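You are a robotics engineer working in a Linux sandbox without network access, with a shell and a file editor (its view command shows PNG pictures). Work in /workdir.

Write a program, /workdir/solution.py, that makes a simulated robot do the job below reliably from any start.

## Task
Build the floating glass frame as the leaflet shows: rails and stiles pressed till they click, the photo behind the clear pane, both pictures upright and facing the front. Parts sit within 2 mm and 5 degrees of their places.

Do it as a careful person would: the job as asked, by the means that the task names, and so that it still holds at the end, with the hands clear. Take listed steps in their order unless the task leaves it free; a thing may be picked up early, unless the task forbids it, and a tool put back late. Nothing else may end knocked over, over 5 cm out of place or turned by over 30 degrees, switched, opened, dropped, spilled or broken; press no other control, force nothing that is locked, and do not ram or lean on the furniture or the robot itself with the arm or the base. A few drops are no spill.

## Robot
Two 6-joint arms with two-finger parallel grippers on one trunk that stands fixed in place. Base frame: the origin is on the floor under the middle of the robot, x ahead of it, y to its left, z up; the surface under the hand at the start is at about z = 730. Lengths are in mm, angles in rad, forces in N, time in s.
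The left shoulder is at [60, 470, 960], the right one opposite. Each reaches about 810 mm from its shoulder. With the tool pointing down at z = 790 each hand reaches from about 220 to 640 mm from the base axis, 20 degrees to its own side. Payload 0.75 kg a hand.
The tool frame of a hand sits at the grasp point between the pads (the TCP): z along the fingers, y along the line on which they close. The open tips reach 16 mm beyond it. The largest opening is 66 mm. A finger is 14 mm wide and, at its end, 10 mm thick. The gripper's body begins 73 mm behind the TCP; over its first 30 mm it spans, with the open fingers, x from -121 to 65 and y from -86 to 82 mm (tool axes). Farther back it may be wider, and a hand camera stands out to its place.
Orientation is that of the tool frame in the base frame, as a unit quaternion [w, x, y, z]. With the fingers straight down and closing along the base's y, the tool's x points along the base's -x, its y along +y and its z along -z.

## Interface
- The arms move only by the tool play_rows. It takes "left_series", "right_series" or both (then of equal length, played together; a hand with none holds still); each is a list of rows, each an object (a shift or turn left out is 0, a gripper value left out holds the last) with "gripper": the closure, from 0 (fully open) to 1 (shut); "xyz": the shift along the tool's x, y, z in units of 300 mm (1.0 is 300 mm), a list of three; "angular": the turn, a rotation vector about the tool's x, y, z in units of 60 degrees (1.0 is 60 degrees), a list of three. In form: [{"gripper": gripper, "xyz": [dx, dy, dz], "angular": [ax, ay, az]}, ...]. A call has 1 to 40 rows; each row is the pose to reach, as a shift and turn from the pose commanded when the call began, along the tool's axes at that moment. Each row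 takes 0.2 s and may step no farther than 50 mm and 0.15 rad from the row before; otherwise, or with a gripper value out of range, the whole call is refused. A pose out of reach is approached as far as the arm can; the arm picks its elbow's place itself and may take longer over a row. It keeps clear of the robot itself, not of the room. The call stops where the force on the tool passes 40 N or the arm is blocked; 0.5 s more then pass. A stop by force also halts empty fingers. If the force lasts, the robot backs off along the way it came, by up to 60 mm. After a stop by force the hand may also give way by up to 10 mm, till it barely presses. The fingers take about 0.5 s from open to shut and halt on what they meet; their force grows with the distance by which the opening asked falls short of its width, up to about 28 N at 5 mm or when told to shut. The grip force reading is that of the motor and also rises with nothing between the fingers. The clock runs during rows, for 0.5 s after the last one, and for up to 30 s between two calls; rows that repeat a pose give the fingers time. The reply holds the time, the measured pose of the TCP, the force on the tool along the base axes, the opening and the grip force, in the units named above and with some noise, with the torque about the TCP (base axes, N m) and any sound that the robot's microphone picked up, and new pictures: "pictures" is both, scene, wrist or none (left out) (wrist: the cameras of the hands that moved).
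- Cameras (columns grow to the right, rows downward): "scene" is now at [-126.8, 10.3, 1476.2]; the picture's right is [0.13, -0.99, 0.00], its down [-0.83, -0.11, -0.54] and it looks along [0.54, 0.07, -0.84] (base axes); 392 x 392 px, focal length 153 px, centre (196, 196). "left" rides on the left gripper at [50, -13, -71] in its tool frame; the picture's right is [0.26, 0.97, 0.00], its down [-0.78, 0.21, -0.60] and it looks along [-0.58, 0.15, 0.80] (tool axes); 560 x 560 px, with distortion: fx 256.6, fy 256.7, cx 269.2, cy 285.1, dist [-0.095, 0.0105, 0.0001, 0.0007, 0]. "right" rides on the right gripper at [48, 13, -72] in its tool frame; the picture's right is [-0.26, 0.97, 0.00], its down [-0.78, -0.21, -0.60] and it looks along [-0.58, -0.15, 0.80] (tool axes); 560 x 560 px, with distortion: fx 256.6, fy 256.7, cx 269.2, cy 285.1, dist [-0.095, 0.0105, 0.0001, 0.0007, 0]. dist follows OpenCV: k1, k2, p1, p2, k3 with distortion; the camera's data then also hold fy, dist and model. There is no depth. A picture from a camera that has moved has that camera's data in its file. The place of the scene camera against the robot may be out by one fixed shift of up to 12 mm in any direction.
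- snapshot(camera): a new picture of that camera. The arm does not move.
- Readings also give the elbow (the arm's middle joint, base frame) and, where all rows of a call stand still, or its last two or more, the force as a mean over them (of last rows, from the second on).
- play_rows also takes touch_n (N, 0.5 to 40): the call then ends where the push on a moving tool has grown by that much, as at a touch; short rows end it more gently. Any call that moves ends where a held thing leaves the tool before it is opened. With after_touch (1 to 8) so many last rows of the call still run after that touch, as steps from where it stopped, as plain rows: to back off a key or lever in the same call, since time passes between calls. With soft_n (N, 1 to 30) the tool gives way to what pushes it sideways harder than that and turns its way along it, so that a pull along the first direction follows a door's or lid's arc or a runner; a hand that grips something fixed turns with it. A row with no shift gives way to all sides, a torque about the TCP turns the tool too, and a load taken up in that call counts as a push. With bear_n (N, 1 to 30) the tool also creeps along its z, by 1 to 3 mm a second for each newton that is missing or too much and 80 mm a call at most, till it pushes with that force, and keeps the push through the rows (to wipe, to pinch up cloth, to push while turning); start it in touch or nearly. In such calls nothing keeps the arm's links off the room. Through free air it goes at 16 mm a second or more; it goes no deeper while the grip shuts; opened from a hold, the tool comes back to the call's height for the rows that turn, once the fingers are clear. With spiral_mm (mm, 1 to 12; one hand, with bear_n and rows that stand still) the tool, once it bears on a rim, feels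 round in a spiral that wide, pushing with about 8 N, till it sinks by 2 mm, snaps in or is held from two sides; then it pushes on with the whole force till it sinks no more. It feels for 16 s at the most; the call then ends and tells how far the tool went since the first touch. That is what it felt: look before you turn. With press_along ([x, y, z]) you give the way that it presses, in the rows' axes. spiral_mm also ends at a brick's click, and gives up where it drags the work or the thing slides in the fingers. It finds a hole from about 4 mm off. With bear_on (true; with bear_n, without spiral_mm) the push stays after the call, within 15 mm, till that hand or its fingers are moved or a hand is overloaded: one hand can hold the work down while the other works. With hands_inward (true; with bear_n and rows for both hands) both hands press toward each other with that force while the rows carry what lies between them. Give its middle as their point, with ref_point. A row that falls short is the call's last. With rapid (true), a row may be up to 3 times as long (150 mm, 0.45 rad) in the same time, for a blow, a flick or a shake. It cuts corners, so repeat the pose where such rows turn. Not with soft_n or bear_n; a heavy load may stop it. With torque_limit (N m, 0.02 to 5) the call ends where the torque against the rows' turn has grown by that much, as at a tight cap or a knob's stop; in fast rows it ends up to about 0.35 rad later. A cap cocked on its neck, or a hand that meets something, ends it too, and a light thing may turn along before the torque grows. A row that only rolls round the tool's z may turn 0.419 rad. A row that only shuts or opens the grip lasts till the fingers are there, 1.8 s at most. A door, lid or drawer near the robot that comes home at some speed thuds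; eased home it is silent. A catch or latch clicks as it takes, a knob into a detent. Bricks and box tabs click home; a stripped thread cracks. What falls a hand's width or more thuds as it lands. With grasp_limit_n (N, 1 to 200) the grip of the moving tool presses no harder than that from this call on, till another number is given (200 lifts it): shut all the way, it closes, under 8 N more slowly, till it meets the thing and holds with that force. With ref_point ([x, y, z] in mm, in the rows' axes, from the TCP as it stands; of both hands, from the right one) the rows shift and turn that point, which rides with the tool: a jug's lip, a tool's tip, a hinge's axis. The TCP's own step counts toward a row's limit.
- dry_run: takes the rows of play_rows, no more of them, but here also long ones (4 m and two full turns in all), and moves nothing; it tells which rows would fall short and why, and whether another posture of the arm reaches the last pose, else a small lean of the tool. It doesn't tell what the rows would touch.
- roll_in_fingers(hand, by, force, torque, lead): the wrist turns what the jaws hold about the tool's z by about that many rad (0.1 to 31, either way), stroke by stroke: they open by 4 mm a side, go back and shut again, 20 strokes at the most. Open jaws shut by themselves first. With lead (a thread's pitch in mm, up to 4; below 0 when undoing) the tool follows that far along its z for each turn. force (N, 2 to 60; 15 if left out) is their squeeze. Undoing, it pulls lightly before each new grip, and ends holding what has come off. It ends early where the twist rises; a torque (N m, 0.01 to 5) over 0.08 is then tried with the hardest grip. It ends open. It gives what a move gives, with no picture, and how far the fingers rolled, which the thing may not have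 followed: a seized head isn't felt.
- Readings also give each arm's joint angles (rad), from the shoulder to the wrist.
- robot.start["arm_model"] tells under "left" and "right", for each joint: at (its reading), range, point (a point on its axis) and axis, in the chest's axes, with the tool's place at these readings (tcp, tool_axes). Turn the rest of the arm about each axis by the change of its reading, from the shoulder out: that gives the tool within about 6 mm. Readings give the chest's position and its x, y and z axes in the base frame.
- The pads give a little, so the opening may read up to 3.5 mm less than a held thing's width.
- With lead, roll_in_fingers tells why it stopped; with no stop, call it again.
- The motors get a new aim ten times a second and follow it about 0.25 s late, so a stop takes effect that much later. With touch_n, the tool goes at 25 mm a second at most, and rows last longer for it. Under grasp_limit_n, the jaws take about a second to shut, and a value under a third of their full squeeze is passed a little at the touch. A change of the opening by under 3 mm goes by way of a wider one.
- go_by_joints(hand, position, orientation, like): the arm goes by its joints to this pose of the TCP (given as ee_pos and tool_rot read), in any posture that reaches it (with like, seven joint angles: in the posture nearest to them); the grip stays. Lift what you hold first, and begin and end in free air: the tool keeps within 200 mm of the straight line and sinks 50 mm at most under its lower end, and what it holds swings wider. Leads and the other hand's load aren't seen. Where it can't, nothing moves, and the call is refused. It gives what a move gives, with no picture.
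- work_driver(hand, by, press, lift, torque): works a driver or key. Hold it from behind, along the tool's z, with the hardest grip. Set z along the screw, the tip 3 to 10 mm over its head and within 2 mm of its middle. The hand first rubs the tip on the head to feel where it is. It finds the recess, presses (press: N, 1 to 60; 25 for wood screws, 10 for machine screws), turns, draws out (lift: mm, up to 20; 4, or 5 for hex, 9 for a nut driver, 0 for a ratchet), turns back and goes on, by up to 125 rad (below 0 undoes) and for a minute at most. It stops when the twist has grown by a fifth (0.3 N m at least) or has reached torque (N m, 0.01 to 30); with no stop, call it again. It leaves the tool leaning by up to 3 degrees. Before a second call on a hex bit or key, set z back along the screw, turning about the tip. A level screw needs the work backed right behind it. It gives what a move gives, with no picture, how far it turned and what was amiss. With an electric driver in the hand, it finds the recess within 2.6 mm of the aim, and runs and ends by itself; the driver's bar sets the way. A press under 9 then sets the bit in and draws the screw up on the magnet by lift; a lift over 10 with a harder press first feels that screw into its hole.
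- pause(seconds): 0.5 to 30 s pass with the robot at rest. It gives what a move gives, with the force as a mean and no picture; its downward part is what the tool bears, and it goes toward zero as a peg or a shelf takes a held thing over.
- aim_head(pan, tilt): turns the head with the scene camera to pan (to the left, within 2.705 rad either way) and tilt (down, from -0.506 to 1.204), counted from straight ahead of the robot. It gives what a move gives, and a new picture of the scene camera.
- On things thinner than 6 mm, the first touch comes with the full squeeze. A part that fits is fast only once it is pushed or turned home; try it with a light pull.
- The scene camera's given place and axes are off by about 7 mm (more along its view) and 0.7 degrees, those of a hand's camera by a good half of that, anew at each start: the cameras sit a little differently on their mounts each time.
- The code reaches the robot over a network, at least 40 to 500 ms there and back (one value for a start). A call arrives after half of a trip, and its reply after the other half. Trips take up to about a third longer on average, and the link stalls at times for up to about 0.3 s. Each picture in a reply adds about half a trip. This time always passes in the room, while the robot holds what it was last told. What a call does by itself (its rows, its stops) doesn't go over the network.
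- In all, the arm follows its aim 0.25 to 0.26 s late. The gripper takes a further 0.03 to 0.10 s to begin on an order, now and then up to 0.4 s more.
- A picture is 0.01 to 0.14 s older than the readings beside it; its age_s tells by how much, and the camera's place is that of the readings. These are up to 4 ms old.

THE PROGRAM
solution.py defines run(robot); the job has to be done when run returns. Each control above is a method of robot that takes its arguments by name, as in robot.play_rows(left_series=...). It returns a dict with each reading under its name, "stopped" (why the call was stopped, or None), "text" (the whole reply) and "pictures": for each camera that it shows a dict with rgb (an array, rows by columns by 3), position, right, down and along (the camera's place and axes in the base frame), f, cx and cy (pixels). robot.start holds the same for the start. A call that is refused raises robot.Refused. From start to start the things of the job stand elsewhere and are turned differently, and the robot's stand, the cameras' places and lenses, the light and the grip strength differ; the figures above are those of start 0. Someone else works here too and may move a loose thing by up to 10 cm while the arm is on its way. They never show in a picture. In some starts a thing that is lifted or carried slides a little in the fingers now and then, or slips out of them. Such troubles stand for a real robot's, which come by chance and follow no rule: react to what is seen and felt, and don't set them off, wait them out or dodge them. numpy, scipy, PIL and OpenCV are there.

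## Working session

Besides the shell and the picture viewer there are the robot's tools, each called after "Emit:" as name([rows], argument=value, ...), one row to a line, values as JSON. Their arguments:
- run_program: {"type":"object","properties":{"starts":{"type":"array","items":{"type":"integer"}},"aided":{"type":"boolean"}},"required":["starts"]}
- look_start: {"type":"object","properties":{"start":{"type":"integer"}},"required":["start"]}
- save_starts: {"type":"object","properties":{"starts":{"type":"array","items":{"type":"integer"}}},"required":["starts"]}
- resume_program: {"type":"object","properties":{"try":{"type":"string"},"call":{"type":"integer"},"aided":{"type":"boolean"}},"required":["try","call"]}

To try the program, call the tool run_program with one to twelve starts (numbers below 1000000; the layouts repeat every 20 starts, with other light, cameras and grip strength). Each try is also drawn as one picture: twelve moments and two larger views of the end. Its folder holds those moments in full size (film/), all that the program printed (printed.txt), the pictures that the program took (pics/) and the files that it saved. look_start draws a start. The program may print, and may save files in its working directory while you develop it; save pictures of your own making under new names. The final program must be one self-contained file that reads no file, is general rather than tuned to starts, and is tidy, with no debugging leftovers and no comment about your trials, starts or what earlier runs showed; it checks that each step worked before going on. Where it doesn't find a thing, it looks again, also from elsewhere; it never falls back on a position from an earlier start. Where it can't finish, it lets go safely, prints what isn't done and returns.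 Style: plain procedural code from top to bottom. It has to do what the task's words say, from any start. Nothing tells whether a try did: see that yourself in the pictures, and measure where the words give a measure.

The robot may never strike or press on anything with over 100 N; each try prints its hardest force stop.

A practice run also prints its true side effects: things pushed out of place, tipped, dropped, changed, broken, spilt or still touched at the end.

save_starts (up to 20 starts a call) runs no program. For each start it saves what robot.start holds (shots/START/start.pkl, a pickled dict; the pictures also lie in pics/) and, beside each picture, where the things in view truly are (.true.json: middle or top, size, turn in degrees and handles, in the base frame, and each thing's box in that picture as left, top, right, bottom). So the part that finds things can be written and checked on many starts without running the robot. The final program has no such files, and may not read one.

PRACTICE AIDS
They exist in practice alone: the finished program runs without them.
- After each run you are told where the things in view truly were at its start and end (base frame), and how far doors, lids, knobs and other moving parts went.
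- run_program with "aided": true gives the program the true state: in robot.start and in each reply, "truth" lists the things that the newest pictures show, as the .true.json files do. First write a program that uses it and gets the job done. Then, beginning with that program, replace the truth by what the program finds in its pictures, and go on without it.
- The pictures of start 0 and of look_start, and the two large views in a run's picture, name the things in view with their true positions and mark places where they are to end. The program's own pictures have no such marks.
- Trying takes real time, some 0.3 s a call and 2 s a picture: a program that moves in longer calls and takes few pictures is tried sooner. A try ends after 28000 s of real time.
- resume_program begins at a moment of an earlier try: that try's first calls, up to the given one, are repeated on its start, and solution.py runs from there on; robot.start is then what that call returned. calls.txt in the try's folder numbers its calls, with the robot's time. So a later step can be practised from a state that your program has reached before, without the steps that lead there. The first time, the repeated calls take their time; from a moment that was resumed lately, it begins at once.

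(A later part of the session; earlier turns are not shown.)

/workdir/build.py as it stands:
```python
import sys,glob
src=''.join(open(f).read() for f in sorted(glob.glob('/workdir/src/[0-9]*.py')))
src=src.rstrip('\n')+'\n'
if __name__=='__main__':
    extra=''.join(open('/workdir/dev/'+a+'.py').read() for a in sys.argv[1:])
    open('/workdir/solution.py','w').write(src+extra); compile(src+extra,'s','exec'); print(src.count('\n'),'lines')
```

```bash
cd /workdir && n=$(grep -n "plinth is not where" runs/035_start135/log.txt | head -1 | cut -d: -f1); sed -n $((n-45)),$((n+30))p runs/035_start135/log.txt | grep -v innov | cut -c1-200
```

```text
[37 276s]     l 1  at [337.61 -89.62 765.52] F [1.5, -1.6, 0.3] op 45.1   
[38 279s]     l 7  at [341.6  -69.25 792.37] F [1.0, -3.0, -2.4] op 45.1   
[38 279s]         miss [-0.76 -1.67  0.08] [-0.55 -0.2  -0.25] dq [-0.09  0.09  0.05 -0.88 -0.26  1.07] side [0 0 0 0 0 0]
[39 279s] LOOK ['left'] ['bottom rail'] 1.2s plinth 36/68 board 5/8 backdr 10/10 bottom 181/190(35/35) first  70/74 second 9/17 top ra 28/32
[39 279s]        bottom rail moved [ 0.92 -1.1   0.    0.    0.    0.01] at [-136.15  -83.16  -20.      0.     -0.    -12.73] sd [0.19 0.33 0.01 0.   0.   0.11]
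[39 279s] PLAN bottom rail right cost 0.4 pad [ 0.  0. 17.] dir [ 0.    0.26 -0.97] camx [-0.    0.97  0.26] stop None 5.7s
[40 288s]     r 1  at [ 399.21 -329.84  999.03] F [-0.6, -0.3, -0.9] op 46.0   
[41 294s]     l 25  at [ 310.28  425.77 1097.43] F [0.3, 0.0, -1.5] op 45.1   
[41 294s]         miss [-1.31 -0.62 -0.74] [-0.84  0.46  0.01] dq [ 0.59 -0.02  0.13 -0.99  0.24  0.46] side [0 0 0 0 0 0]
[42 302s]     r 36  at [ 337.86 -108.47  799.75] F [-0.3, -0.6, 0.9] op 46.0   
[42 302s]         miss [ 3.5  -1.44  1.32] [-0.36 -0.15  0.09] dq [-0.35  0.04 -0.49 -0.59  0.64  0.05] side [0 0 0 0 0 0]
[43 302s] LOOK ['right'] ['bottom rail'] 1.0s plinth 39/61 bottom 198/198(32/32) first  74/74 second 57/57
[43 302s]        bottom rail moved [-0.07  1.19  0.    0.   -0.    0.06] at [-135.96  -81.99  -20.      0.     -0.    -12.68] sd [0.18 0.23 0.02 0.   0.   0.12]
[44 305s]     r 3  at [ 335.1  -102.68  788.84] F [2.6, 1.3, 1.7] op 46.0   
[44 305s]         miss [-0.02  0.65  0.07] [ 0.05 -0.25  0.08] dq [ 0.13 -0.02  0.04 -0.24 -0.25  0.18] side [0 0 0 0 0 0]
[45 308s]     r 6  at [334.63 -99.46 762.88] F [-3.1, -4.3, 1.6] op 46.0   
[45 308s]         miss [-1.87 -2.45 -1.74] [-0.5   0.21 -0.14] dq [ 0.07 -0.    0.36 -0.44  0.1   0.57] side [0 0 0 0 0 0]
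[46 308s] LOOK ['right'] ['bottom rail'] 0.5s plinth 16/27 bottom 190/190(28/28) first  49/49
[46 308s]        bottom rail moved [-0.18  0.06  0.    0.   -0.   -0.02] at [-136.13  -81.89  -20.      0.     -0.    -12.7 ] sd [0.17 0.28 0.02 0.   0.   0.11]
[47 310s]     r 3  at [335.35 -96.93 763.85] F [-0.3, -1.6, 1.8] op 46.0   
[47 310s]         miss [-0.98 -0.02 -0.77] [0.19 0.13 0.09] dq [-0.01  0.02  0.21  0.6  -0.23 -0.6 ] side [0 0 0 0 0 0]
[48 311s]     r 1  at [335.07 -96.75 764.06] F [-4.1, -3.0, 0.0] op 27.1   
[49 314s]     r 8  at [334.7  -97.72 796.35] F [0.6, -0.4, -2.6] op 27.1   
[49 314s]         miss [-0.37 -0.97 -2.71] [-0.32 -0.02  0.  ] dq [ 0.06  0.28  0.09 -0.35 -0.18  0.27] side [0 0 0 0 0 0]
[50 314s] LOOK ['right'] ['bottom rail'] 0.7s plinth 43/62 bottom 177/179(30/32) first  48/48 second 29/29
[50 314s]        bottom rail moved [-1.22  0.06 -0.03 -0.13 -0.41 -0.1 ] at [-138.15  -82.4    12.49   -0.41   -0.34  -12.84] sd [0.23 0.07 0.09 0.21 0.55 0.05]
[50 314s] CHECKPOINT held bottom rail
[50 314s] BEGIN carry_over bottom rail
[51 318s]     r 10  at [448.22 -10.35 814.32] F [-5.2, -5.1, -1.8] op 27.1   
[51 318s]         miss [0.01 0.98 3.88] [0.19 0.19 0.03] dq [-0.03 -0.16 -0.46  0.25  0.62 -0.04] side [0 0 0 0 0 0]
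[52 320s]     l 1  at [ 309.59  426.56 1097.73] F [1.2, 0.7, 1.5] op 65.8   
[53 333s]     l 19  at [294.78  -6.69 898.39] F [-0.7, 4.2, 0.0] op 65.8   
[53 333s]         miss [ 0.29  5.22 -5.2 ] [ 1.2  -0.29  0.19] dq [ 0.01  0.21  0.96  0.43  0.32 -0.25] side [0 0 0 0 0 0]
[55 333s] LOOK ['left', 'right'] ['bottom rail'] 0.9s plinth 166/360 board 20/34 photo  468/507 clear  45/67 backdr 55/55 bottom 337/342(76/79) first  54/54
[55 333s]        bottom rail moved [-0.25 -0.04  0.14 -0.14  0.44  0.03] at [-22.14   5.48  29.98   1.46  -4.3   -0.09] sd [0.16 0.06 0.08 0.12 0.4  0.04]
[57 333s] LOOK ['left', 'right'] ['plinth'] 5.2s plinth 165/362(27/141) board 20/35 photo  457/504 clear  65/86 backdr 58/58 bottom 341/345 first  54/55
[57 333s]        plinth moved [0. 0. 0. 0. 0. 0.] at [0. 0. 0. 0. 0. 0.] sd [4.18 4.18 0.02 0.01 0.01 1.55]
[57 333s] PRINT the plinth is not where it was; trying again
[58 343s]     l 3  at [295.95  -6.34 900.58] F [0.0, 2.3, 0.4] op 65.8   
[59 344s]     r 3  at [451.23  -8.27 816.87] F [-6.5, -6.6, 0.0] op 27.1   
[60 350s]     l 20  at [ 314.93  425.01 1094.25] F [3.3, -0.8, 2.2] op 65.8   
[60 350s]         miss [ 2.7  -2.46 -3.76] [-0.98  0.48  0.07] dq [ 0.36  0.71  0.16 -1.07 -0.52  0.18] side [0 0 0 0 0 0]
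[61 357s]     r 29  at [ 315.03 -432.31 1093.9 ] F [3.4, 1.0, 2.3] op 27.1   
[61 357s]         miss [-1.1  -0.71 -4.54] [ 0.92 -0.19 -0.15] dq [-0.89 -0.54  1.32  1.01 -1.1  -0.65] side [0 0 0 0 0 0]
[62 357s] CHECKPOINT held bottom rail
[62 357s] BEGIN carry_over bottom rail
[63 375s]     r 30  at [447.9  -53.55 806.9 ] F [-0.6, -1.6, 0.3] op 27.1   
[63 375s]         miss [ 1.25 -4.89 -3.39] [-1.08 -0.09 -0.09] dq [-0.17  0.18  0.17 -1.09  0.29  0.48] side [0 0 0 0 0 0]
[64 391s]     l 19  at [331.47  25.91 894.3 ] F [-0.5, 1.4, 0.1] op 65.8   
[64 391s]         miss [ 1.06  4.17 -0.37] [ 0.61 -0.29 -0.08] dq [ 0.23 -0.35  0.65  0.33  0.11  0.29] side [0 0 0 0 0 0]
[66 391s] LOOK ['left', 'right'] ['bottom rail'] 1.2s plinth 218/278 board 28/40 photo  238/258 backdr 13/13 bottom 303/321(70/71) first  242/248 second 56/60 top ra 36/36
[66 391s]        plinth moved [ 2.   -7.13 -0.    0.   -0.   -0.01] at [0. 0. 0. 0. 0. 0.] sd [0.31 0.35 0.02 0.   0.   0.11]
[66 391s]        photo pane moved [ 0.21  1.11 -0.05  0.04 -0.05  0.02] at [-30.2  241.47 -15.68   0.04  -1.18  -0.06] sd [0.4  0.45 0.22 0.08 0.25 0.2 ]
[66 391s]        bottom rail moved [-0.05  0.94 -4.64 -0.41  0.14  0.06] at [-23.93   7.69  18.2   -0.29  -5.04   0.2 ] sd [0.16 0.05 0.07 0.11 0.39 0.04]
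[66 391s] REL bottom rail low [ 1.9  7.6 23.6] z [24.3 26.1 26.8] rot [-0.3 -5.   0.2] plinth [473.8 -52.3]
[66 391s] RESULT carry_over bottom rail None
[66 391s] BEGIN enter bottom rail
[67 395s]     r 4  at [445.75 -55.89 796.71] F [1.1, 1.7, -3.5] op 27.1   
[67 395s]         miss [-2.54  1.12 -4.12] [-0.    0.19  0.35] dq [ 0.2   0.34  0.22  0.31 -0.37 -0.38] side [0 0 0 0 0 0]
[69 395s] LOOK ['left', 'right'] ['bottom rail'] 0.7s plinth 204/271 board 23/37 photo  248/260 backdr 11/11 bottom 265/286(67/67) first  224/231 second 57/61 top ra 36/36
[69 395s]        bottom rail moved [ 0.05  0.06 -0.08 -0.08 -0.15 -0.  ] at [-26.24   4.71   8.54   0.97  -4.88   0.37] sd [0.13 0.05 0.07 0.11 0.31 0.04]
[69 395s] REL bottom rail low [ 0.3  4.6 13.3] z [15.4 15.6 17.8] rot [ 1.  -4.9  0.4] plinth [473.9 -52.4]
[70 398s]     r 4  at [448.29 -56.74 798.66] F [-1.6, -1.9, -0.8] op 27.1   
[70 398s]         miss [-0.08  0.45  2.76] [ 0.01 -0.1   0.2 ] dq [ 0.05 -0.26 -0.08 -0.09  0.27 -0.06] side [0 0 0 0 0 0]
```

```bash
cd /workdir && for r in 021 023 026 027 033 035 036 037; do for d in runs/${r}_*; do x=$(grep -h "slipped" $d/printed.txt | sed 's/ has slipped out of the fingers; trying again//' | tr '\n' '|'); [ -n "$x" ] && echo "$d $x"; done; done; for r in 021 023 026 027 033 035 036 037; do ls -d runs/${r}_* | wc -l; done | tr '\n' ' '; grep -h "slipped" runs/0[23]*/printed.txt | sed 's/ has slipped.*//' | sort | uniq -c
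```

```text
runs/021_start26 the photo pane|
runs/023_start50 the photo pane|the clear pane|
runs/023_start54 the bottom rail|
runs/026_start70 the top rail|
runs/026_start95 the photo pane|
runs/027_start100 the top rail|
runs/027_start102 the first stile|
runs/027_start106 the bottom rail|
runs/027_start108 the first stile|the first stile|
runs/027_start116 the top rail|the top rail|
runs/033_start120 the bottom rail|the first stile|
runs/033_start126 the top rail|
runs/035_start148 the bottom rail|the second stile|
runs/036_start136 the first stile|
runs/036_start148 the bottom rail|
runs/036_start175 the top rail|
runs/037_start184 the first stile|
runs/037_start186 the top rail|
8 12 12 12 12 12 12 12       1 the backdrop
      7 the bottom rail
      1 the clear pane
      7 the first stile
      4 the photo pane
      1 the second stile
      7 the top rail
```

```bash
cd /workdir && grep -l "pane has slipped\|backdrop has slipped" runs/0[23]*/printed.txt; for f in $(grep -l "pane has slipped\|backdrop has slipped" runs/0[23]*/printed.txt); do echo == $f; cut -c1-120 $f | tail -8; done
```

```text
runs/021_start26/printed.txt
runs/023_start50/printed.txt
runs/026_start95/printed.txt
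runs/030_start106/printed.txt
runs/034_start134/printed.txt
== runs/021_start26/printed.txt
The second stile is in its place.
the photo pane has slipped out of the fingers; trying again
the photo pane is not where it was; trying again
the photo pane is not where it was; trying again
the photo pane is not where it was; trying again
the photo pane is not where it was; trying again
the photo pane is not where it was; trying again
Giving up: the photo pane could not be fitted. Not fitted: photo pane, clear pane, top rail, backdrop.
== runs/023_start50/printed.txt
       ~~~~^^^^^^^^^^^^^^^^
  File "solution.py", line 745, in send
    reply = call("play_rows", **{hand + "_series": rows})
  File "solution.py", line 1782, in call
    if DBG['t'] > DBG.get('cap', 1e9): raise Cap()
                                       ^^^^^^^^^^^
<run_path>.Cap

== runs/026_start95/printed.txt
The bottom rail is in its place.
The first stile is in its place.
The second stile is in its place.
the photo pane has slipped out of the fingers; trying again
The photo pane is in its place.
The clear pane is in its place.
The top rail is in its place.
The backdrop is in its place.
== runs/030_start106/printed.txt
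l -1 full 10.2 2.3(-2.3) -> 0.7
l 1 full 10.1 -1.8(-2.5) 2.9(2.5) -> 2.9
l -1 full 10.3 -2.9(-3.3) 6.8(3.3) -> 5.1
l 1 full 10.1 0.1(-2.9) 0.2(-1.0) 0.6(0.2) 1.1(0.5) -> 6.9
l -1 full 10.3 -1.4(-1.3) 11.4(1.6) -> 5.5
l 1 full 10.4 -3.0(-3.6) 4.4(3.7) -> 4.5
l -1 full 8.3 -4.5(-4.6) 2.0(1.8) -> 0.2
last 0.5
== runs/034_start134/printed.txt
the photo pane is not to be found; trying again
the photo pane is not to be found; trying again
the photo pane is not to be found; trying again
the photo pane is not to be found; trying again
the photo pane is not to be found; trying again
the photo pane is not to be found; trying again
the photo pane is not to be found; trying again
Giving up: the photo pane could not be fitted. Not fitted: photo pane, clear pane, top rail, backdrop.
```

```bash
cd /workdir && mv solution_final_v8.txt src_v8/solution_final.txt && python build.py dbg2 t9 && cat dev/t9.py
```

```text
1909 lines
DBG['allow'] = 900
run = guarded(run)
```

Emit:
run_program(starts=[181,192,193,194,195,196,197,198,199,201,204,213])

```text
start 181: the program ran to its end; ended at 918 s after 399 calls; force stops 0; side effects: none; picture: runs/038_start181/film.png
truly, at the start (base frame, mm): sunset photo pane middle [493.0, 240.0, 816.0], turned -90.0 degrees; clear cover pane middle [568.0, 300.0, 816.0], turned -90.0 degrees; backdrop picture middle [588.0, -255.0, 850.0], turned -90.0 degrees; mortised bottom rail middle [434.0, 259.0, 751.0], turned 66.0 degrees; grooved stile middle [418.0, -182.0, 753.0], turned -88.0 degrees; grooved stile middle [410.0, -236.0, 753.0], turned -93.0 degrees; nailed top rail middle [415.0, -320.0, 747.0], turned -2.0 degrees; floating frame parts board middle [475.0, 0.0, 745.0], turned -90.0 degrees; weighted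 plinth middle [525.0, 0.0, 749.0], turned -90.0 degrees; round foot middle [570.0, -495.0, 739.0], turned -90.0 degrees
truly, at the end (base frame, mm): sunset photo pane middle [495.0, 0.0, 844.0], turned -90.0 degrees; clear cover pane middle [492.0, 0.0, 844.0], turned -90.0 degrees; backdrop picture middle [586.0, -254.0, 850.0], turned -90.0 degrees; mortised bottom rail middle [493.0, 0.0, 764.0], turned -90.0 degrees; grooved stile middle [493.0, -57.0, 844.0], turned 90.0 degrees; grooved stile middle [493.0, 57.0, 844.0], turned 90.0 degrees; nailed top rail middle [375.0, -5.0, 747.0], turned 170.0 degrees; round foot middle [570.0, -495.0, 739.0], turned -90.0 degrees
The bottom rail is in its place.
The first stile is in its place.
the second stile is not where it was; trying again
The second stile is in its place.
The photo pane is in its place.
The clear pane is in its place.
the top rail is not where it was; trying again
the top rail is not between the fingers; trying again
the top rail is not between the fingers; trying again
the top rail is not between the fingers; trying again
the top rail is not between the fingers; trying again
the top rail is not between the fingers; trying again
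the top rail is not between the fingers; trying again
the top rail is not between the fingers; trying again
Giving up: the top rail could not be fitted. Not fitted: top rail, backdrop.

start 192: the program ran to its end; ended at 958 s after 382 calls; force stops 0; side effects: none; picture: runs/038_start192/film.png
truly, at the start (base frame, mm): sunset photo pane middle [443.0, 340.0, 816.0], turned -90.0 degrees; clear cover pane middle [518.0, 400.0, 816.0], turned -90.0 degrees; backdrop picture middle [538.0, -155.0, 850.0], turned -90.0 degrees; mortised bottom rail middle [371.0, 333.0, 751.0], turned 108.0 degrees; grooved stile middle [368.0, -82.0, 753.0], turned -88.0 degrees; grooved stile middle [360.0, -136.0, 753.0], turned -93.0 degrees; nailed top rail middle [380.0, -237.0, 747.0], turned -145.0 degrees; floating frame parts board middle [425.0, 100.0, 745.0], turned -90.0 degrees; round foot middle [520.0, -395.0, 739.0], turned -90.0 degrees; weighted plinth middle [475.0, 100.0, 749.0], turned -90.0 degrees; tapered stem middle [610.0, -395.0, 741.0], turned -90.0 degrees; finial collar middle [520.0, -475.0, 735.0], turned -90.0 degrees
truly, at the end (base frame, mm): sunset photo pane middle [448.0, 101.0, 844.0], turned -90.0 degrees; clear cover pane middle [445.0, 101.0, 844.0], turned 90.0 degrees; backdrop picture middle [509.0, 101.0, 852.0], turned -90.0 degrees; mortised bottom rail middle [447.0, 101.0, 764.0], turned 90.0 degrees; grooved stile middle [447.0, 44.0, 844.0], turned 90.0 degrees; grooved stile middle [447.0, 158.0, 844.0], turned 89.0 degrees; nailed top rail middle [447.0, 101.0, 922.0], turned -90.0 degrees; round foot middle [520.0, -395.0, 739.0], turned -90.0 degrees; finial collar middle [520.0, -475.0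, 735.0], turned -90.0 degrees; ball bead middle [520.0, -565.0, 744.0], turned -90.0 degrees
The bottom rail is in its place.
The first stile is in its place.
The second stile is in its place.
The photo pane is in its place.
The clear pane is in its place.
The top rail is in its place.
The backdrop is in its place.

start 193: the program ran to its end; ended at 837 s after 396 calls; force stops 0; side effects: none; picture: runs/038_start193/film.png
truly, at the start (base frame, mm): sunset photo pane middle [543.0, 290.0, 816.0], turned -90.0 degrees; clear cover pane middle [618.0, 350.0, 816.0], turned -90.0 degrees; backdrop picture middle [638.0, -205.0, 850.0], turned -90.0 degrees; mortised bottom rail middle [435.0, 290.0, 751.0], turned -86.0 degrees; grooved stile middle [468.0, -132.0, 753.0], turned -88.0 degrees; grooved stile middle [460.0, -186.0, 753.0], turned -93.0 degrees; nailed top rail middle [465.0, -270.0, 747.0], turned -2.0 degrees
truly, at the end (base frame, mm): sunset photo pane middle [551.0, 51.0, 844.0], turned -92.0 degrees; clear cover pane middle [548.0, 50.0, 844.0], turned -92.0 degrees; backdrop picture middle [611.0, 50.0, 852.0], turned -91.0 degrees; mortised bottom rail middle [549.0, 51.0, 764.0], turned -92.0 degrees; grooved stile middle [548.0, -6.0, 844.0], turned 89.0 degrees; grooved stile middle [551.0, 108.0, 844.0], turned 88.0 degrees; nailed top rail middle [549.0, 51.0, 922.0], turned 88.0 degrees
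The bottom rail is in its place.
The first stile is in its place.
The second stile is in its place.
The photo pane is in its place.
The clear pane is in its place.
The top rail is in its place.
The backdrop is in its place.

start 194: the program ran to its end; ended at 845 s after 412 calls; force stops 0; side effects: none; picture: runs/038_start194/film.png
truly, at the start (base frame, mm): sunset photo pane middle [443.0, 190.0, 816.0], turned -90.0 degrees; clear cover pane middle [518.0, 250.0, 816.0], turned -90.0 degrees; backdrop picture middle [538.0, -305.0, 850.0], turned -90.0 degrees; mortised bottom rail middle [375.0, 187.0, 751.0], turned -107.0 degrees; grooved stile middle [368.0, -232.0, 753.0], turned -88.0 degrees; grooved stile middle [360.0, -286.0, 753.0], turned -93.0 degrees; nailed top rail middle [423.0, -371.0, 747.0], turned -157.0 degrees; floating frame parts board middle [425.0, -50.0, 745.0], turned -90.0 degrees; weighted plinth middle [475.0, -50.0, 749.0], turned -90.0 degrees
truly, at the end (base frame, mm): sunset photo pane middle [447.0, -53.0, 844.0], turned -90.0 degrees; clear cover pane middle [444.0, -52.0, 844.0], turned -90.0 degrees; backdrop picture middle [508.0, -53.0, 852.0], turned -90.0 degrees; mortised bottom rail middle [446.0, -52.0, 764.0], turned -90.0 degrees; grooved stile middle [446.0, -109.0, 844.0], turned 92.0 degrees; grooved stile middle [446.0, 5.0, 844.0], turned 90.0 degrees; nailed top rail middle [446.0, -52.0, 922.0], turned -90.0 degrees; round foot middle [520.0, -545.0, 739.0], turned -90.0 degrees
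The bottom rail is in its place.
The first stile is in its place.
The second stile is in its place.
The photo pane is in its place.
The clear pane is in its place.
The top rail is in its place.
The backdrop is in its place.

start 195: the program ran to its end; ended at 1022 s after 421 calls; force stops 0; side effects: none; picture: runs/038_start195/film.png
truly, at the start (base frame, mm): sunset photo pane middle [443.0, 190.0, 816.0], turned -90.0 degrees; clear cover pane middle [518.0, 250.0, 816.0], turned -90.0 degrees; backdrop picture middle [538.0, -305.0, 850.0], turned -90.0 degrees; mortised bottom rail middle [354.0, 174.0, 751.0], turned 104.0 degrees; grooved stile middle [368.0, -232.0, 753.0], turned -88.0 degrees; grooved stile middle [360.0, -286.0, 753.0], turned -93.0 degrees; nailed top rail middle [365.0, -370.0, 747.0], turned -2.0 degrees; floating frame parts board middle [425.0, -50.0, 745.0], turned -90.0 degrees; round foot middle [520.0, -545.0, 739.0], turned -90.0 degrees; weighted plinth middle [475.0, -50.0, 749.0], turned -90.0 degrees; tapered stem middle [610.0, -545.0, 741.0], turned -90.0 degrees; finial collar middle [520.0, -625.0, 735.0], turned -90.0 degrees; candle cup middle [610.0, -625.0, 747.0], turned -90.0 degrees; spool spindle middle [700.0, -545.0, 745.0], turned -90.0 degrees
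truly, at the end (base frame, mm): sunset photo pane middle [446.0, -52.0, 844.0], turned -90.0 degrees; clear cover pane middle [443.0, -52.0, 844.0], turned -90.0 degrees; backdrop picture middle [507.0, -52.0, 852.0], turned -90.0 degrees; mortised bottom rail middle [445.0, -52.0, 764.0], turned 90.0 degrees; grooved stile middle [444.0, 5.0, 844.0], turned 90.0 degrees; grooved stile middle [445.0, -109.0, 844.0], turned 90.0 degrees; nailed top rail middle [445.0, -52.0, 922.0], turned -90.0 degrees; round foot middle [520.0, -545.0, 739.0], turned -90.0 degrees
The bottom rail is in its place.
The first stile is in its place.
the second stile has slipped out of the fingers; trying again
The second stile is in its place.
The photo pane is in its place.
The clear pane is in its place.
The top rail is in its place.
The backdrop is in its place.

start 196: the program ran to its end; ended at 914 s after 389 calls; force stops 0; side effects: none; picture: runs/038_start196/film.png
truly, at the start (base frame, mm): sunset photo pane middle [493.0, 340.0, 816.0], turned -90.0 degrees; clear cover pane middle [568.0, 400.0, 816.0], turned -90.0 degrees; backdrop picture middle [588.0, -155.0, 850.0], turned -90.0 degrees; mortised bottom rail middle [385.0, 340.0, 751.0], turned -86.0 degrees; grooved stile middle [418.0, -82.0, 753.0], turned -88.0 degrees; grooved stile middle [410.0, -136.0, 753.0], turned -93.0 degrees; nailed top rail middle [411.0, -236.0, 747.0], turned 46.0 degrees; floating frame parts board middle [475.0, 100.0, 745.0], turned -90.0 degrees; weighted plinth middle [525.0, 100.0, 749.0], turned -90.0 degrees; round foot middle [570.0, -395.0, 739.0], turned -90.0 degrees
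truly, at the end (base frame, mm): sunset photo pane middle [498.0, 101.0, 844.0], turned -90.0 degrees; clear cover pane middle [495.0, 102.0, 844.0], turned 90.0 degrees; backdrop picture middle [559.0, 101.0, 852.0], turned -90.0 degrees; mortised bottom rail middle [497.0, 101.0, 764.0], turned 90.0 degrees; grooved stile middle [496.0, 158.0, 844.0], turned 89.0 degrees; grooved stile middle [497.0, 44.0, 844.0], turned 91.0 degrees; nailed top rail middle [497.0, 101.0, 922.0], turned -90.0 degrees; round foot middle [570.0, -395.0, 739.0], turned -90.0 degrees; finial collar middle [570.0, -475.0, 735.0], turned -90.0 degrees; ball bead middle [570.0, -565.0, 744.0], turned -90.0 degrees
The bottom rail is in its place.
The first stile is in its place.
The second stile is in its place.
The photo pane is in its place.
The clear pane is in its place.
The top rail is in its place.
The backdrop is in its place.

start 197: the program ran to its end; ended at 817 s after 384 calls; force stops 0; side effects: none; picture: runs/038_start197/film.png
truly, at the start (base frame, mm): sunset photo pane middle [443.0, 240.0, 816.0], turned -90.0 degrees; clear cover pane middle [518.0, 300.0, 816.0], turned -90.0 degrees; backdrop picture middle [538.0, -255.0, 850.0], turned -90.0 degrees; mortised bottom rail middle [335.0, 240.0, 751.0], turned -86.0 degrees; grooved stile middle [368.0, -182.0, 753.0], turned -88.0 degrees; grooved stile middle [360.0, -236.0, 753.0], turned -93.0 degrees; nailed top rail middle [364.0, -336.0, 747.0], turned 179.0 degrees; floating frame parts board middle [425.0, 0.0, 745.0], turned -90.0 degrees; weighted plinth middle [475.0, 0.0, 749.0], turned -90.0 degrees; round foot middle [520.0, -495.0, 739.0], turned -90.0 degrees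; tapered stem middle [610.0, -495.0, 741.0], turned -90.0 degrees; finial collar middle [520.0, -575.0, 735.0], turned -90.0 degrees
truly, at the end (base frame, mm): sunset photo pane middle [442.0, 2.0, 844.0], turned -89.0 degrees; clear cover pane middle [439.0, 2.0, 844.0], turned 91.0 degrees; backdrop picture middle [503.0, 4.0, 852.0], turned -89.0 degrees; mortised bottom rail middle [441.0, 2.0, 764.0], turned -89.0 degrees; grooved stile middle [442.0, -55.0, 844.0], turned 92.0 degrees; grooved stile middle [439.0, 59.0, 844.0], turned 91.0 degrees; nailed top rail middle [441.0, 2.0, 922.0], turned -88.0 degrees; round foot middle [520.0, -495.0, 739.0], turned -90.0 degrees; finial collar middle [520.0, -575.0, 735.0], turned -90.0 degrees
The bottom rail is in its place.
The first stile is in its place.
The second stile is in its place.
The photo pane is in its place.
The clear pane is in its place.
The top rail is in its place.
The backdrop is in its place.

start 198: the program ran to its end; ended at 773 s after 375 calls; force stops 0; side effects: none; picture: runs/038_start198/film.png
truly, at the start (base frame, mm): sunset photo pane middle [443.0, 290.0, 816.0], turned -90.0 degrees; clear cover pane middle [518.0, 350.0, 816.0], turned -90.0 degrees; backdrop picture middle [538.0, -205.0, 850.0], turned -90.0 degrees; mortised bottom rail middle [335.0, 290.0, 751.0], turned -86.0 degrees; grooved stile middle [368.0, -132.0, 753.0], turned -88.0 degrees; grooved stile middle [360.0, -186.0, 753.0], turned -93.0 degrees; nailed top rail middle [365.0, -270.0, 747.0], turned -2.0 degrees; floating frame parts board middle [425.0, 50.0, 745.0], turned -90.0 degrees; weighted plinth middle [475.0, 50.0, 749.0], turned -90.0 degrees;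 round foot middle [520.0, -445.0, 739.0], turned -90.0 degrees; tapered stem middle [610.0, -445.0, 741.0], turned -90.0 degrees; finial collar middle [520.0, -525.0, 735.0], turned -90.0 degrees
truly, at the end (base frame, mm): sunset photo pane middle [447.0, 52.0, 844.0], turned -90.0 degrees; clear cover pane middle [444.0, 53.0, 844.0], turned 90.0 degrees; backdrop picture middle [508.0, 52.0, 852.0], turned -90.0 degrees; mortised bottom rail middle [446.0, 52.0, 764.0], turned 90.0 degrees; grooved stile middle [446.0, -5.0, 844.0], turned 92.0 degrees; grooved stile middle [446.0, 109.0, 844.0], turned 90.0 degrees; nailed top rail middle [446.0, 52.0, 922.0], turned -90.0 degrees; round foot middle [520.0, -445.0, 739.0], turned -90.0 degrees; finial collar middle [520.0, -525.0, 735.0], turned -90.0 degrees; ball bead middle [520.0, -615.0, 744.0], turned -90.0 degrees
The bottom rail is in its place.
The first stile is in its place.
The second stile is in its place.
The photo pane is in its place.
the clear pane has slipped out of the fingers; trying again
The clear pane is in its place.
The top rail is in its place.
The backdrop is in its place.

start 199: the program ran to its end; ended at 981 s after 609 calls; force stops 0; side effects: none; picture: runs/038_start199/film.png
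truly, at the start (base frame, mm): sunset photo pane middle [443.0, 290.0, 816.0], turned -90.0 degrees; clear cover pane middle [518.0, 350.0, 816.0], turned -90.0 degrees; backdrop picture middle [538.0, -205.0, 850.0], turned -90.0 degrees; mortised bottom rail middle [335.0, 290.0, 751.0], turned -86.0 degrees; grooved stile middle [368.0, -132.0, 753.0], turned -88.0 degrees; grooved stile middle [360.0, -186.0, 753.0], turned -93.0 degrees; nailed top rail middle [365.0, -270.0, 747.0], turned -2.0 degrees; floating frame parts board middle [425.0, 50.0, 745.0], turned -90.0 degrees; weighted plinth middle [475.0, 50.0, 749.0], turned -90.0 degrees
truly, at the end (base frame, mm): sunset photo pane middle [446.0, 47.0, 844.0], turned -91.0 degrees; clear cover pane middle [442.0, 46.0, 844.0], turned 89.0 degrees; backdrop picture middle [506.0, 45.0, 852.0], turned -91.0 degrees; mortised bottom rail middle [444.0, 47.0, 764.0], turned -91.0 degrees; grooved stile middle [445.0, 104.0, 844.0], turned 88.0 degrees; grooved stile middle [443.0, -10.0, 844.0], turned 89.0 degrees; nailed top rail middle [444.0, 47.0, 922.0], turned -91.0 degrees; round foot middle [520.0, -445.0, 739.0], turned -90.0 degrees; finial collar middle [520.0, -525.0, 735.0], turned -90.0 degrees; ball bead middle [520.0, -615.0, 744.0], turned -90.0 degrees
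The bottom rail is in its place.
The first stile is in its place.
the second stile does not go into its seat; trying again
The second stile is in its place.
The photo pane is in its place.
The clear pane is in its place.
the top rail is not between the fingers; trying again
The top rail is in its place.
The backdrop is in its place.

start 201: the program ran to its end; ended at 919 s after 410 calls; force stops 0; side effects: none; picture: runs/038_start201/film.png
truly, at the start (base frame, mm): sunset photo pane middle [493.0, 240.0, 816.0], turned -90.0 degrees; clear cover pane middle [568.0, 300.0, 816.0], turned -90.0 degrees; backdrop picture middle [588.0, -255.0, 850.0], turned -90.0 degrees; mortised bottom rail middle [434.0, 259.0, 751.0], turned 66.0 degrees; grooved stile middle [418.0, -182.0, 753.0], turned -88.0 degrees; grooved stile middle [410.0, -236.0, 753.0], turned -93.0 degrees; nailed top rail middle [415.0, -320.0, 747.0], turned -2.0 degrees; floating frame parts board middle [475.0, 0.0, 745.0], turned -90.0 degrees; weighted plinth middle [525.0, 0.0, 749.0], turned -90.0 degrees
truly, at the end (base frame, mm): sunset photo pane middle [496.0, 2.0, 844.0], turned -91.0 degrees; clear cover pane middle [493.0, 2.0, 844.0], turned -91.0 degrees; backdrop picture middle [556.0, 1.0, 852.0], turned -91.0 degrees; mortised bottom rail middle [495.0, 2.0, 764.0], turned -91.0 degrees; grooved stile middle [494.0, -55.0, 844.0], turned 90.0 degrees; grooved stile middle [495.0, 59.0, 844.0], turned 90.0 degrees; nailed top rail middle [495.0, 2.0, 922.0], turned 89.0 degrees; round foot middle [570.0, -495.0, 739.0], turned -90.0 degrees
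The bottom rail is in its place.
The first stile is in its place.
The second stile is in its place.
The photo pane is in its place.
The clear pane is in its place.
The top rail is in its place.
The backdrop is in its place.

start 204: the program ran to its end; ended at 993 s after 470 calls; force stops 1, the hardest at 40 N; side effects: none; picture: runs/038_start204/film.png
truly, at the start (base frame, mm): sunset photo pane middle [543.0, 290.0, 816.0], turned -90.0 degrees; clear cover pane middle [618.0, 350.0, 816.0], turned -90.0 degrees; backdrop picture middle [638.0, -205.0, 850.0], turned -90.0 degrees; mortised bottom rail middle [478.0, 288.0, 751.0], turned 103.0 degrees; grooved stile middle [468.0, -132.0, 753.0], turned -88.0 degrees; grooved stile middle [460.0, -186.0, 753.0], turned -93.0 degrees; nailed top rail middle [465.0, -270.0, 747.0], turned -2.0 degrees; round foot middle [620.0, -445.0, 739.0], turned -90.0 degrees
truly, at the end (base frame, mm): sunset photo pane middle [547.0, 52.0, 844.0], turned -90.0 degrees; clear cover pane middle [544.0, 51.0, 844.0], turned -90.0 degrees; backdrop picture middle [607.0, 52.0, 852.0], turned -90.0 degrees; mortised bottom rail middle [545.0, 52.0, 764.0], turned 90.0 degrees; grooved stile middle [545.0, 109.0, 844.0], turned 90.0 degrees; grooved stile middle [545.0, -5.0, 844.0], turned 92.0 degrees; nailed top rail middle [545.0, 52.0, 922.0], turned 90.0 degrees
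The bottom rail is in its place.
The first stile is in its place.
The second stile is in its place.
The photo pane is in its place.
The clear pane is in its place.
The top rail is in its place.
the left arm was stopped: stopped in row 3 (left hand): the force on the tool passed its limit at 40 N (the readings are from after the stop); the commanded pose is now the measured one; trying again
The backdrop is in its place.

start 213: the program ran to its end; ended at 949 s after 462 calls; force stops 1, the hardest at 40 N; side effects: none; picture: runs/038_start213/film.png
truly, at the start (base frame, mm): sunset photo pane middle [543.0, 290.0, 816.0], turned -90.0 degrees; clear cover pane middle [618.0, 350.0, 816.0], turned -90.0 degrees; backdrop picture middle [638.0, -205.0, 850.0], turned -90.0 degrees; mortised bottom rail middle [435.0, 290.0, 751.0], turned -86.0 degrees; grooved stile middle [468.0, -132.0, 753.0], turned -88.0 degrees; grooved stile middle [460.0, -186.0, 753.0], turned -93.0 degrees; nailed top rail middle [465.0, -270.0, 747.0], turned -2.0 degrees; floating frame parts board middle [525.0, 50.0, 745.0], turned -90.0 degrees; weighted plinth middle [575.0, 50.0, 749.0], turned -90.0 degrees; round foot middle [620.0, -445.0, 739.0], turned -90.0 degrees
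truly, at the end (base frame, mm): sunset photo pane middle [514.0, 49.0, 844.0], turned -93.0 degrees; clear cover pane middle [512.0, 50.0, 844.0], turned -93.0 degrees; backdrop picture middle [575.0, 47.0, 852.0], turned -93.0 degrees; mortised bottom rail middle [513.0, 50.0, 764.0], turned -93.0 degrees; grooved stile middle [510.0, -7.0, 844.0], turned 87.0 degrees; grooved stile middle [516.0, 107.0, 844.0], turned 86.0 degrees; nailed top rail middle [513.0, 50.0, 922.0], turned -94.0 degrees
The bottom rail is in its place.
The first stile is in its place.
The second stile is in its place.
The photo pane is in its place.
The clear pane is in its place.
The top rail is in its place.
the right arm was stopped: stopped in row 6 (right hand): the force on the tool passed its limit at 40 N (the readings are from after the stop); the commanded pose is now the measured one; trying again
the backdrop has slipped out of the fingers; trying again
The backdrop is in its place.
```

```bash
cd /workdir; n=$(grep -n "PLAN top rail" runs/038_start181/log.txt | head -1 | cut -d: -f1); sed -n $n,$((n+125))p runs/038_start181/log.txt | grep -v "innov\|miss \[" | cut -c1-190
```

```text
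[262 556s] PLAN top rail right cost 1.0 pad [ 0.  0. 10.] dir [ 0.    0.64 -0.77] camx [-0.   -0.77 -0.64] stop None 6.5s
[263 564s]     r 1  at [ 378.74  -46.32 1072.43] F [-0.8, -1.9, -1.6] op 46.0   
[264 573s]     r 39  at [ 391.07 -312.93  785.2 ] F [0.6, 1.0, 0.6] op 46.0   
[265 573s] LOOK ['right'] ['top rail'] 2.4s plinth 1/1 board 9/19 backdr 111/111 top ra 39/99(11/19)
[265 573s]        top rail moved [0. 0. 0. 0. 0. 0.] at [-102.82 -321.87  -19.62   -0.03   -0.03  -91.74] sd [2.04 2.03 0.13 0.03 0.03 0.59]
[265 573s] PRINT the top rail is not where it was; trying again
[266 576s]     l 3  at [491.37  38.58 964.79] F [5.8, -3.7, -0.2] op 20.4   
[267 578s]     r 3  at [ 391.39 -312.52  785.79] F [0.7, 0.3, 0.8] op 46.0   
[269 579s]     r 1  at [ 391.11 -313.11  785.49] F [1.4, -0.7, 0.6] op 66.3   
[270 585s]     r 18  at [ 406.09 -317.66  980.89] F [0.6, -0.2, -1.9] op 66.3   
[271 585s] LOOK ['right'] () 0.4s plinth 91/91 board 33/33 backdr 177/177 bottom 8/8 second 29/29
[271 585s] PLAN top rail right cost 1.0 pad [ 0.  0. 10.] dir [ 0.    0.64 -0.77] camx [-0.   -0.77 -0.64] stop None 8.1s
[272 595s]     r 1  at [ 407.4  -319.72  983.24] F [2.5, 1.5, -0.3] op 46.2   
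[273 600s]     r 18  at [ 393.03 -317.07  790.73] F [-0.2, 0.9, 1.1] op 46.2   
[274 600s] LOOK ['right'] ['top rail'] 0.6s plinth 3/3 board 10/21 backdr 111/111 top ra 47/72(15/23)
[274 600s]        top rail moved [ 1.75  0.18 -0.   -0.   -0.   -0.2 ] at [-103.29 -322.32  -19.48   -0.04   -0.05  -91.85] sd [0.38 0.69 0.02 0.   0.   0.15]
[275 602s]     r 4  at [ 394.52 -320.7   776.49] F [-0.9, -0.4, 1.9] op 46.2   
[276 604s]     r 6  at [ 413.64 -319.44  760.13] F [-2.2, -1.2, 2.2] op 46.2   
[277 604s] LOOK ['right'] ['top rail'] 1.9s board 5/16 backdr 90/90 top ra 26/69(5/23)
[277 604s]        top rail moved [0. 0. 0. 0. 0. 0.] at [-103.29 -322.32  -19.48   -0.04   -0.05  -91.85] sd [0.38 0.69 0.02 0.   0.   0.15]
[278 607s]     r 1  at [ 415.08 -319.12  759.45] F [-0.4, -1.1, 1.5] op 46.2   
[279 609s]     r 7  at [ 393.16 -318.63  785.51] F [1.2, 1.2, -2.3] op 46.2   
[279 609s] PRINT the top rail is not between the fingers; trying again
[280 610s]     l 3  at [490.95  39.42 969.03] F [2.5, -3.3, -0.8] op 20.4   
[281 611s]     r 3  at [ 392.76 -318.73  785.61] F [1.7, 1.6, -2.8] op 46.2   
[283 613s]     r 1  at [ 392.66 -318.83  785.61] F [1.7, 1.5, -3.4] op 65.9   
[284 619s]     r 19  at [ 384.82 -318.49  998.91] F [0.2, -0.1, -1.5] op 65.9   
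[285 619s] LOOK ['right'] () 0.4s plinth 85/85 board 44/44 photo  0/22 backdr 205/205 bottom 7/20 second 82/84
[285 619s] PLAN top rail right cost 1.0 pad [ 0.  0. 10.] dir [ 0.    0.64 -0.77] camx [-0.   -0.77 -0.64] stop None 7.8s
[286 629s]     r 1  at [ 386.13 -319.64 1000.72] F [2.4, 1.3, -0.4] op 46.0   
[287 634s]     r 18  at [ 392.62 -316.82  790.14] F [1.6, 1.2, 1.3] op 46.0   
[288 634s] LOOK ['right'] ['top rail'] 0.6s plinth 2/2 board 10/21 backdr 113/113 top ra 44/83(15/23)
[288 634s]        top rail moved [ 1.58  0.65 -0.   -0.   -0.   -0.12] at [-102.94 -322.27  -19.48   -0.04   -0.05  -91.82] sd [0.39 0.68 0.02 0.   0.   0.15]
[289 636s]     r 4  at [ 394.9  -320.48  777.61] F [-2.2, -0.3, 1.7] op 46.0   
[290 638s]     r 6  at [ 413.97 -318.89  759.82] F [-0.4, 0.6, 2.1] op 46.0   
[291 638s] LOOK ['right'] ['top rail'] 2.0s board 5/15 backdr 90/90 top ra 22/63(5/23)
[291 638s]        top rail moved [0. 0. 0. 0. 0. 0.] at [-102.94 -322.27  -19.48   -0.04   -0.05  -91.82] sd [0.39 0.68 0.02 0.   0.   0.15]
[292 641s]     r 1  at [ 414.55 -318.74  759.51] F [-0.4, -0.3, 2.0] op 46.0   
[293 643s]     r 7  at [ 393.55 -319.07  785.49] F [1.8, 1.3, -3.2] op 46.0   
[293 643s] PRINT the top rail is not between the fingers; trying again
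[294 644s]     l 3  at [491.13  40.68 973.06] F [5.6, -4.5, 0.3] op 20.4   
[295 645s]     r 3  at [ 393.12 -319.31  785.47] F [2.1, 0.7, -2.5] op 46.0   
[297 647s]     r 1  at [ 392.64 -319.8   785.38] F [3.5, 1.5, -2.0] op 65.9   
[298 653s]     r 19  at [ 410.44 -351.74  946.73] F [-0.8, 0.0, -1.2] op 65.9   
[299 653s] LOOK ['right'] () 0.4s plinth 60/60 board 33/33 backdr 87/87 bottom 7/7 second 20/20
[299 653s] PLAN top rail right cost 1.0 pad [ 0.  0. 10.] dir [ 0.    0.64 -0.77] camx [-0.   -0.77 -0.64] stop None 7.6s
[300 663s]     r 1  at [ 411.49 -352.96  948.66] F [2.8, 1.2, 0.7] op 46.3   
[301 668s]     r 19  at [ 393.21 -316.87  789.17] F [0.8, 0.4, 0.6] op 46.3   
[302 668s] LOOK ['right'] ['top rail'] 0.7s plinth 3/3 board 9/19 backdr 112/112 top ra 40/80(14/23)
[302 668s]        top rail moved [ 1.86  0.84 -0.   -0.   -0.   -0.03] at [-102.81 -322.32  -19.48   -0.04   -0.05  -91.78] sd [0.38 0.64 0.02 0.   0.   0.14]
[303 670s]     r 3  at [ 395.64 -320.94  777.95] F [-1.0, -0.7, 1.4] op 46.3   
[304 672s]     r 6  at [ 413.33 -319.27  759.56] F [-1.6, 0.7, 0.7] op 46.3   
[305 672s] LOOK ['right'] ['top rail'] 2.2s board 5/15 backdr 90/90 top ra 21/64(5/23)
[305 672s]        top rail moved [0. 0. 0. 0. 0. 0.] at [-102.81 -322.32  -19.48   -0.04   -0.05  -91.78] sd [0.38 0.64 0.02 0.   0.   0.14]
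[306 675s]     r 1  at [ 413.9  -319.27  759.34] F [-0.9, 0.4, 0.2] op 46.3   
[307 677s]     r 7  at [ 392.28 -318.59  785.78] F [1.8, 1.4, -2.2] op 46.3   
[307 677s] PRINT the top rail is not between the fingers; trying again
[308 678s]     l 3  at [491.    42.01 976.59] F [6.4, -4.3, -0.2] op 20.4   
[309 679s]     r 3  at [ 392.03 -318.03  785.93] F [1.1, 2.4, -1.5] op 46.3   
[311 681s]     r 1  at [ 391.84 -317.71  786.15] F [1.2, 2.9, -1.5] op 66.0   
[312 686s]     r 18  at [ 410.95 -319.32  946.92] F [-0.4, -0.1, -1.3] op 66.0   
[313 686s] LOOK ['right'] () 0.3s plinth 56/56 board 30/30 backdr 165/165 bottom 7/7 second 11/11
[313 686s] PLAN top rail right cost 0.8 pad [ 0. 10. 10.] dir [ 0.  0. -1.] camx [-0. -1. -0.] stop [-144.31   -9.14  -19.74   -0.02    0.04   80.14] 6.9s
[314 696s]     r 1  at [ 411.54 -319.94  949.18] F [1.6, 1.0, -0.5] op 46.1   
[315 698s]     r 8  at [ 430.83 -317.61  798.05] F [-3.3, -1.0, 0.4] op 46.1   
[316 698s] LOOK ['right'] ['top rail'] 0.2s board 16/22 backdr 36/36 top ra 58/58(18/18)
[316 698s]        top rail moved [ 0.7  -0.03  0.    0.   -0.    0.04] at [-103.5  -321.25  -19.47   -0.04   -0.06  -91.67] sd [0.46 0.69 0.02 0.   0.   0.22]
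[317 700s]     r 4  at [ 429.9  -319.62  783.47] F [-2.4, -0.4, 1.3] op 46.1   
[318 702s]     r 6  at [ 428.97 -319.7   758.96] F [0.3, -1.1, 0.2] op 46.1   
[319 702s] LOOK ['right'] ['top rail'] 0.2s board 10/18 backdr 20/20 top ra 52/53(9/10)
[319 702s]        top rail moved [ 0.21  0.4  -0.    0.   -0.   -0.03] at [-103.1  -321.47  -19.47   -0.04   -0.06  -91.7 ] sd [0.34 0.5  0.02 0.   0.   0.17]
[320 703s]     r 3  at [ 431.78 -318.96  759.69] F [-0.7, -0.3, 1.3] op 46.1   
[321 704s]     r 1  at [ 431.89 -318.95  759.69] F [-0.8, -0.9, 0.8] op 26.9   
[322 706s]     r 8  at [ 430.74 -319.19  791.21] F [0.4, -0.1, -2.6] op 26.9   
[323 706s] LOOK ['right'] ['top rail'] 0.2s board 10/17 backdr 20/20 top ra 51/51(9/9)
[323 706s]        top rail moved [-0.55 -0.52  0.32  0.29 -0.05 -0.04] at [-104.77 -321.06   12.52   -0.23   -0.18  -91.75] sd [0.29 0.79 0.38 0.44 1.   0.12]
[324 712s]     l 23  at [ 306.13  434.11 1094.2 ] F [2.2, -1.4, 1.0] op 20.4   
[325 721s]     r 40  at [324.59 -32.51 889.5 ] F [-3.0, -6.3, -0.9] op 26.9   
[326 723s]     r 7  at [362.08  -6.63 796.22] F [-3.8, -4.9, 0.7] op 26.9   
[327 723s] LOOK ['right'] ['top rail'] 0.2s plinth 1/1 top ra 25/25(0/0)
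[327 723s]        top rail moved [ 0.12  0.03 -0.18  0.11  0.09  0.1 ] at [-139.66  -11.39   17.28   -1.18   -0.05   80.15] sd [0.3  0.75 0.37 0.39 1.04 0.12]
[328 725s]     r 6  at [358.64  -2.94 768.39] F [-2.3, -1.9, 0.2] op 26.9   
[329 727s]     r 3  at [357.57  -4.75 762.97] F [2.2, 2.5, -0.2] op 26.9   
[330 728s]     r 5  at [357.55  -3.9  759.73] F [-2.1, -3.2, 1.8] op 26.9   
```

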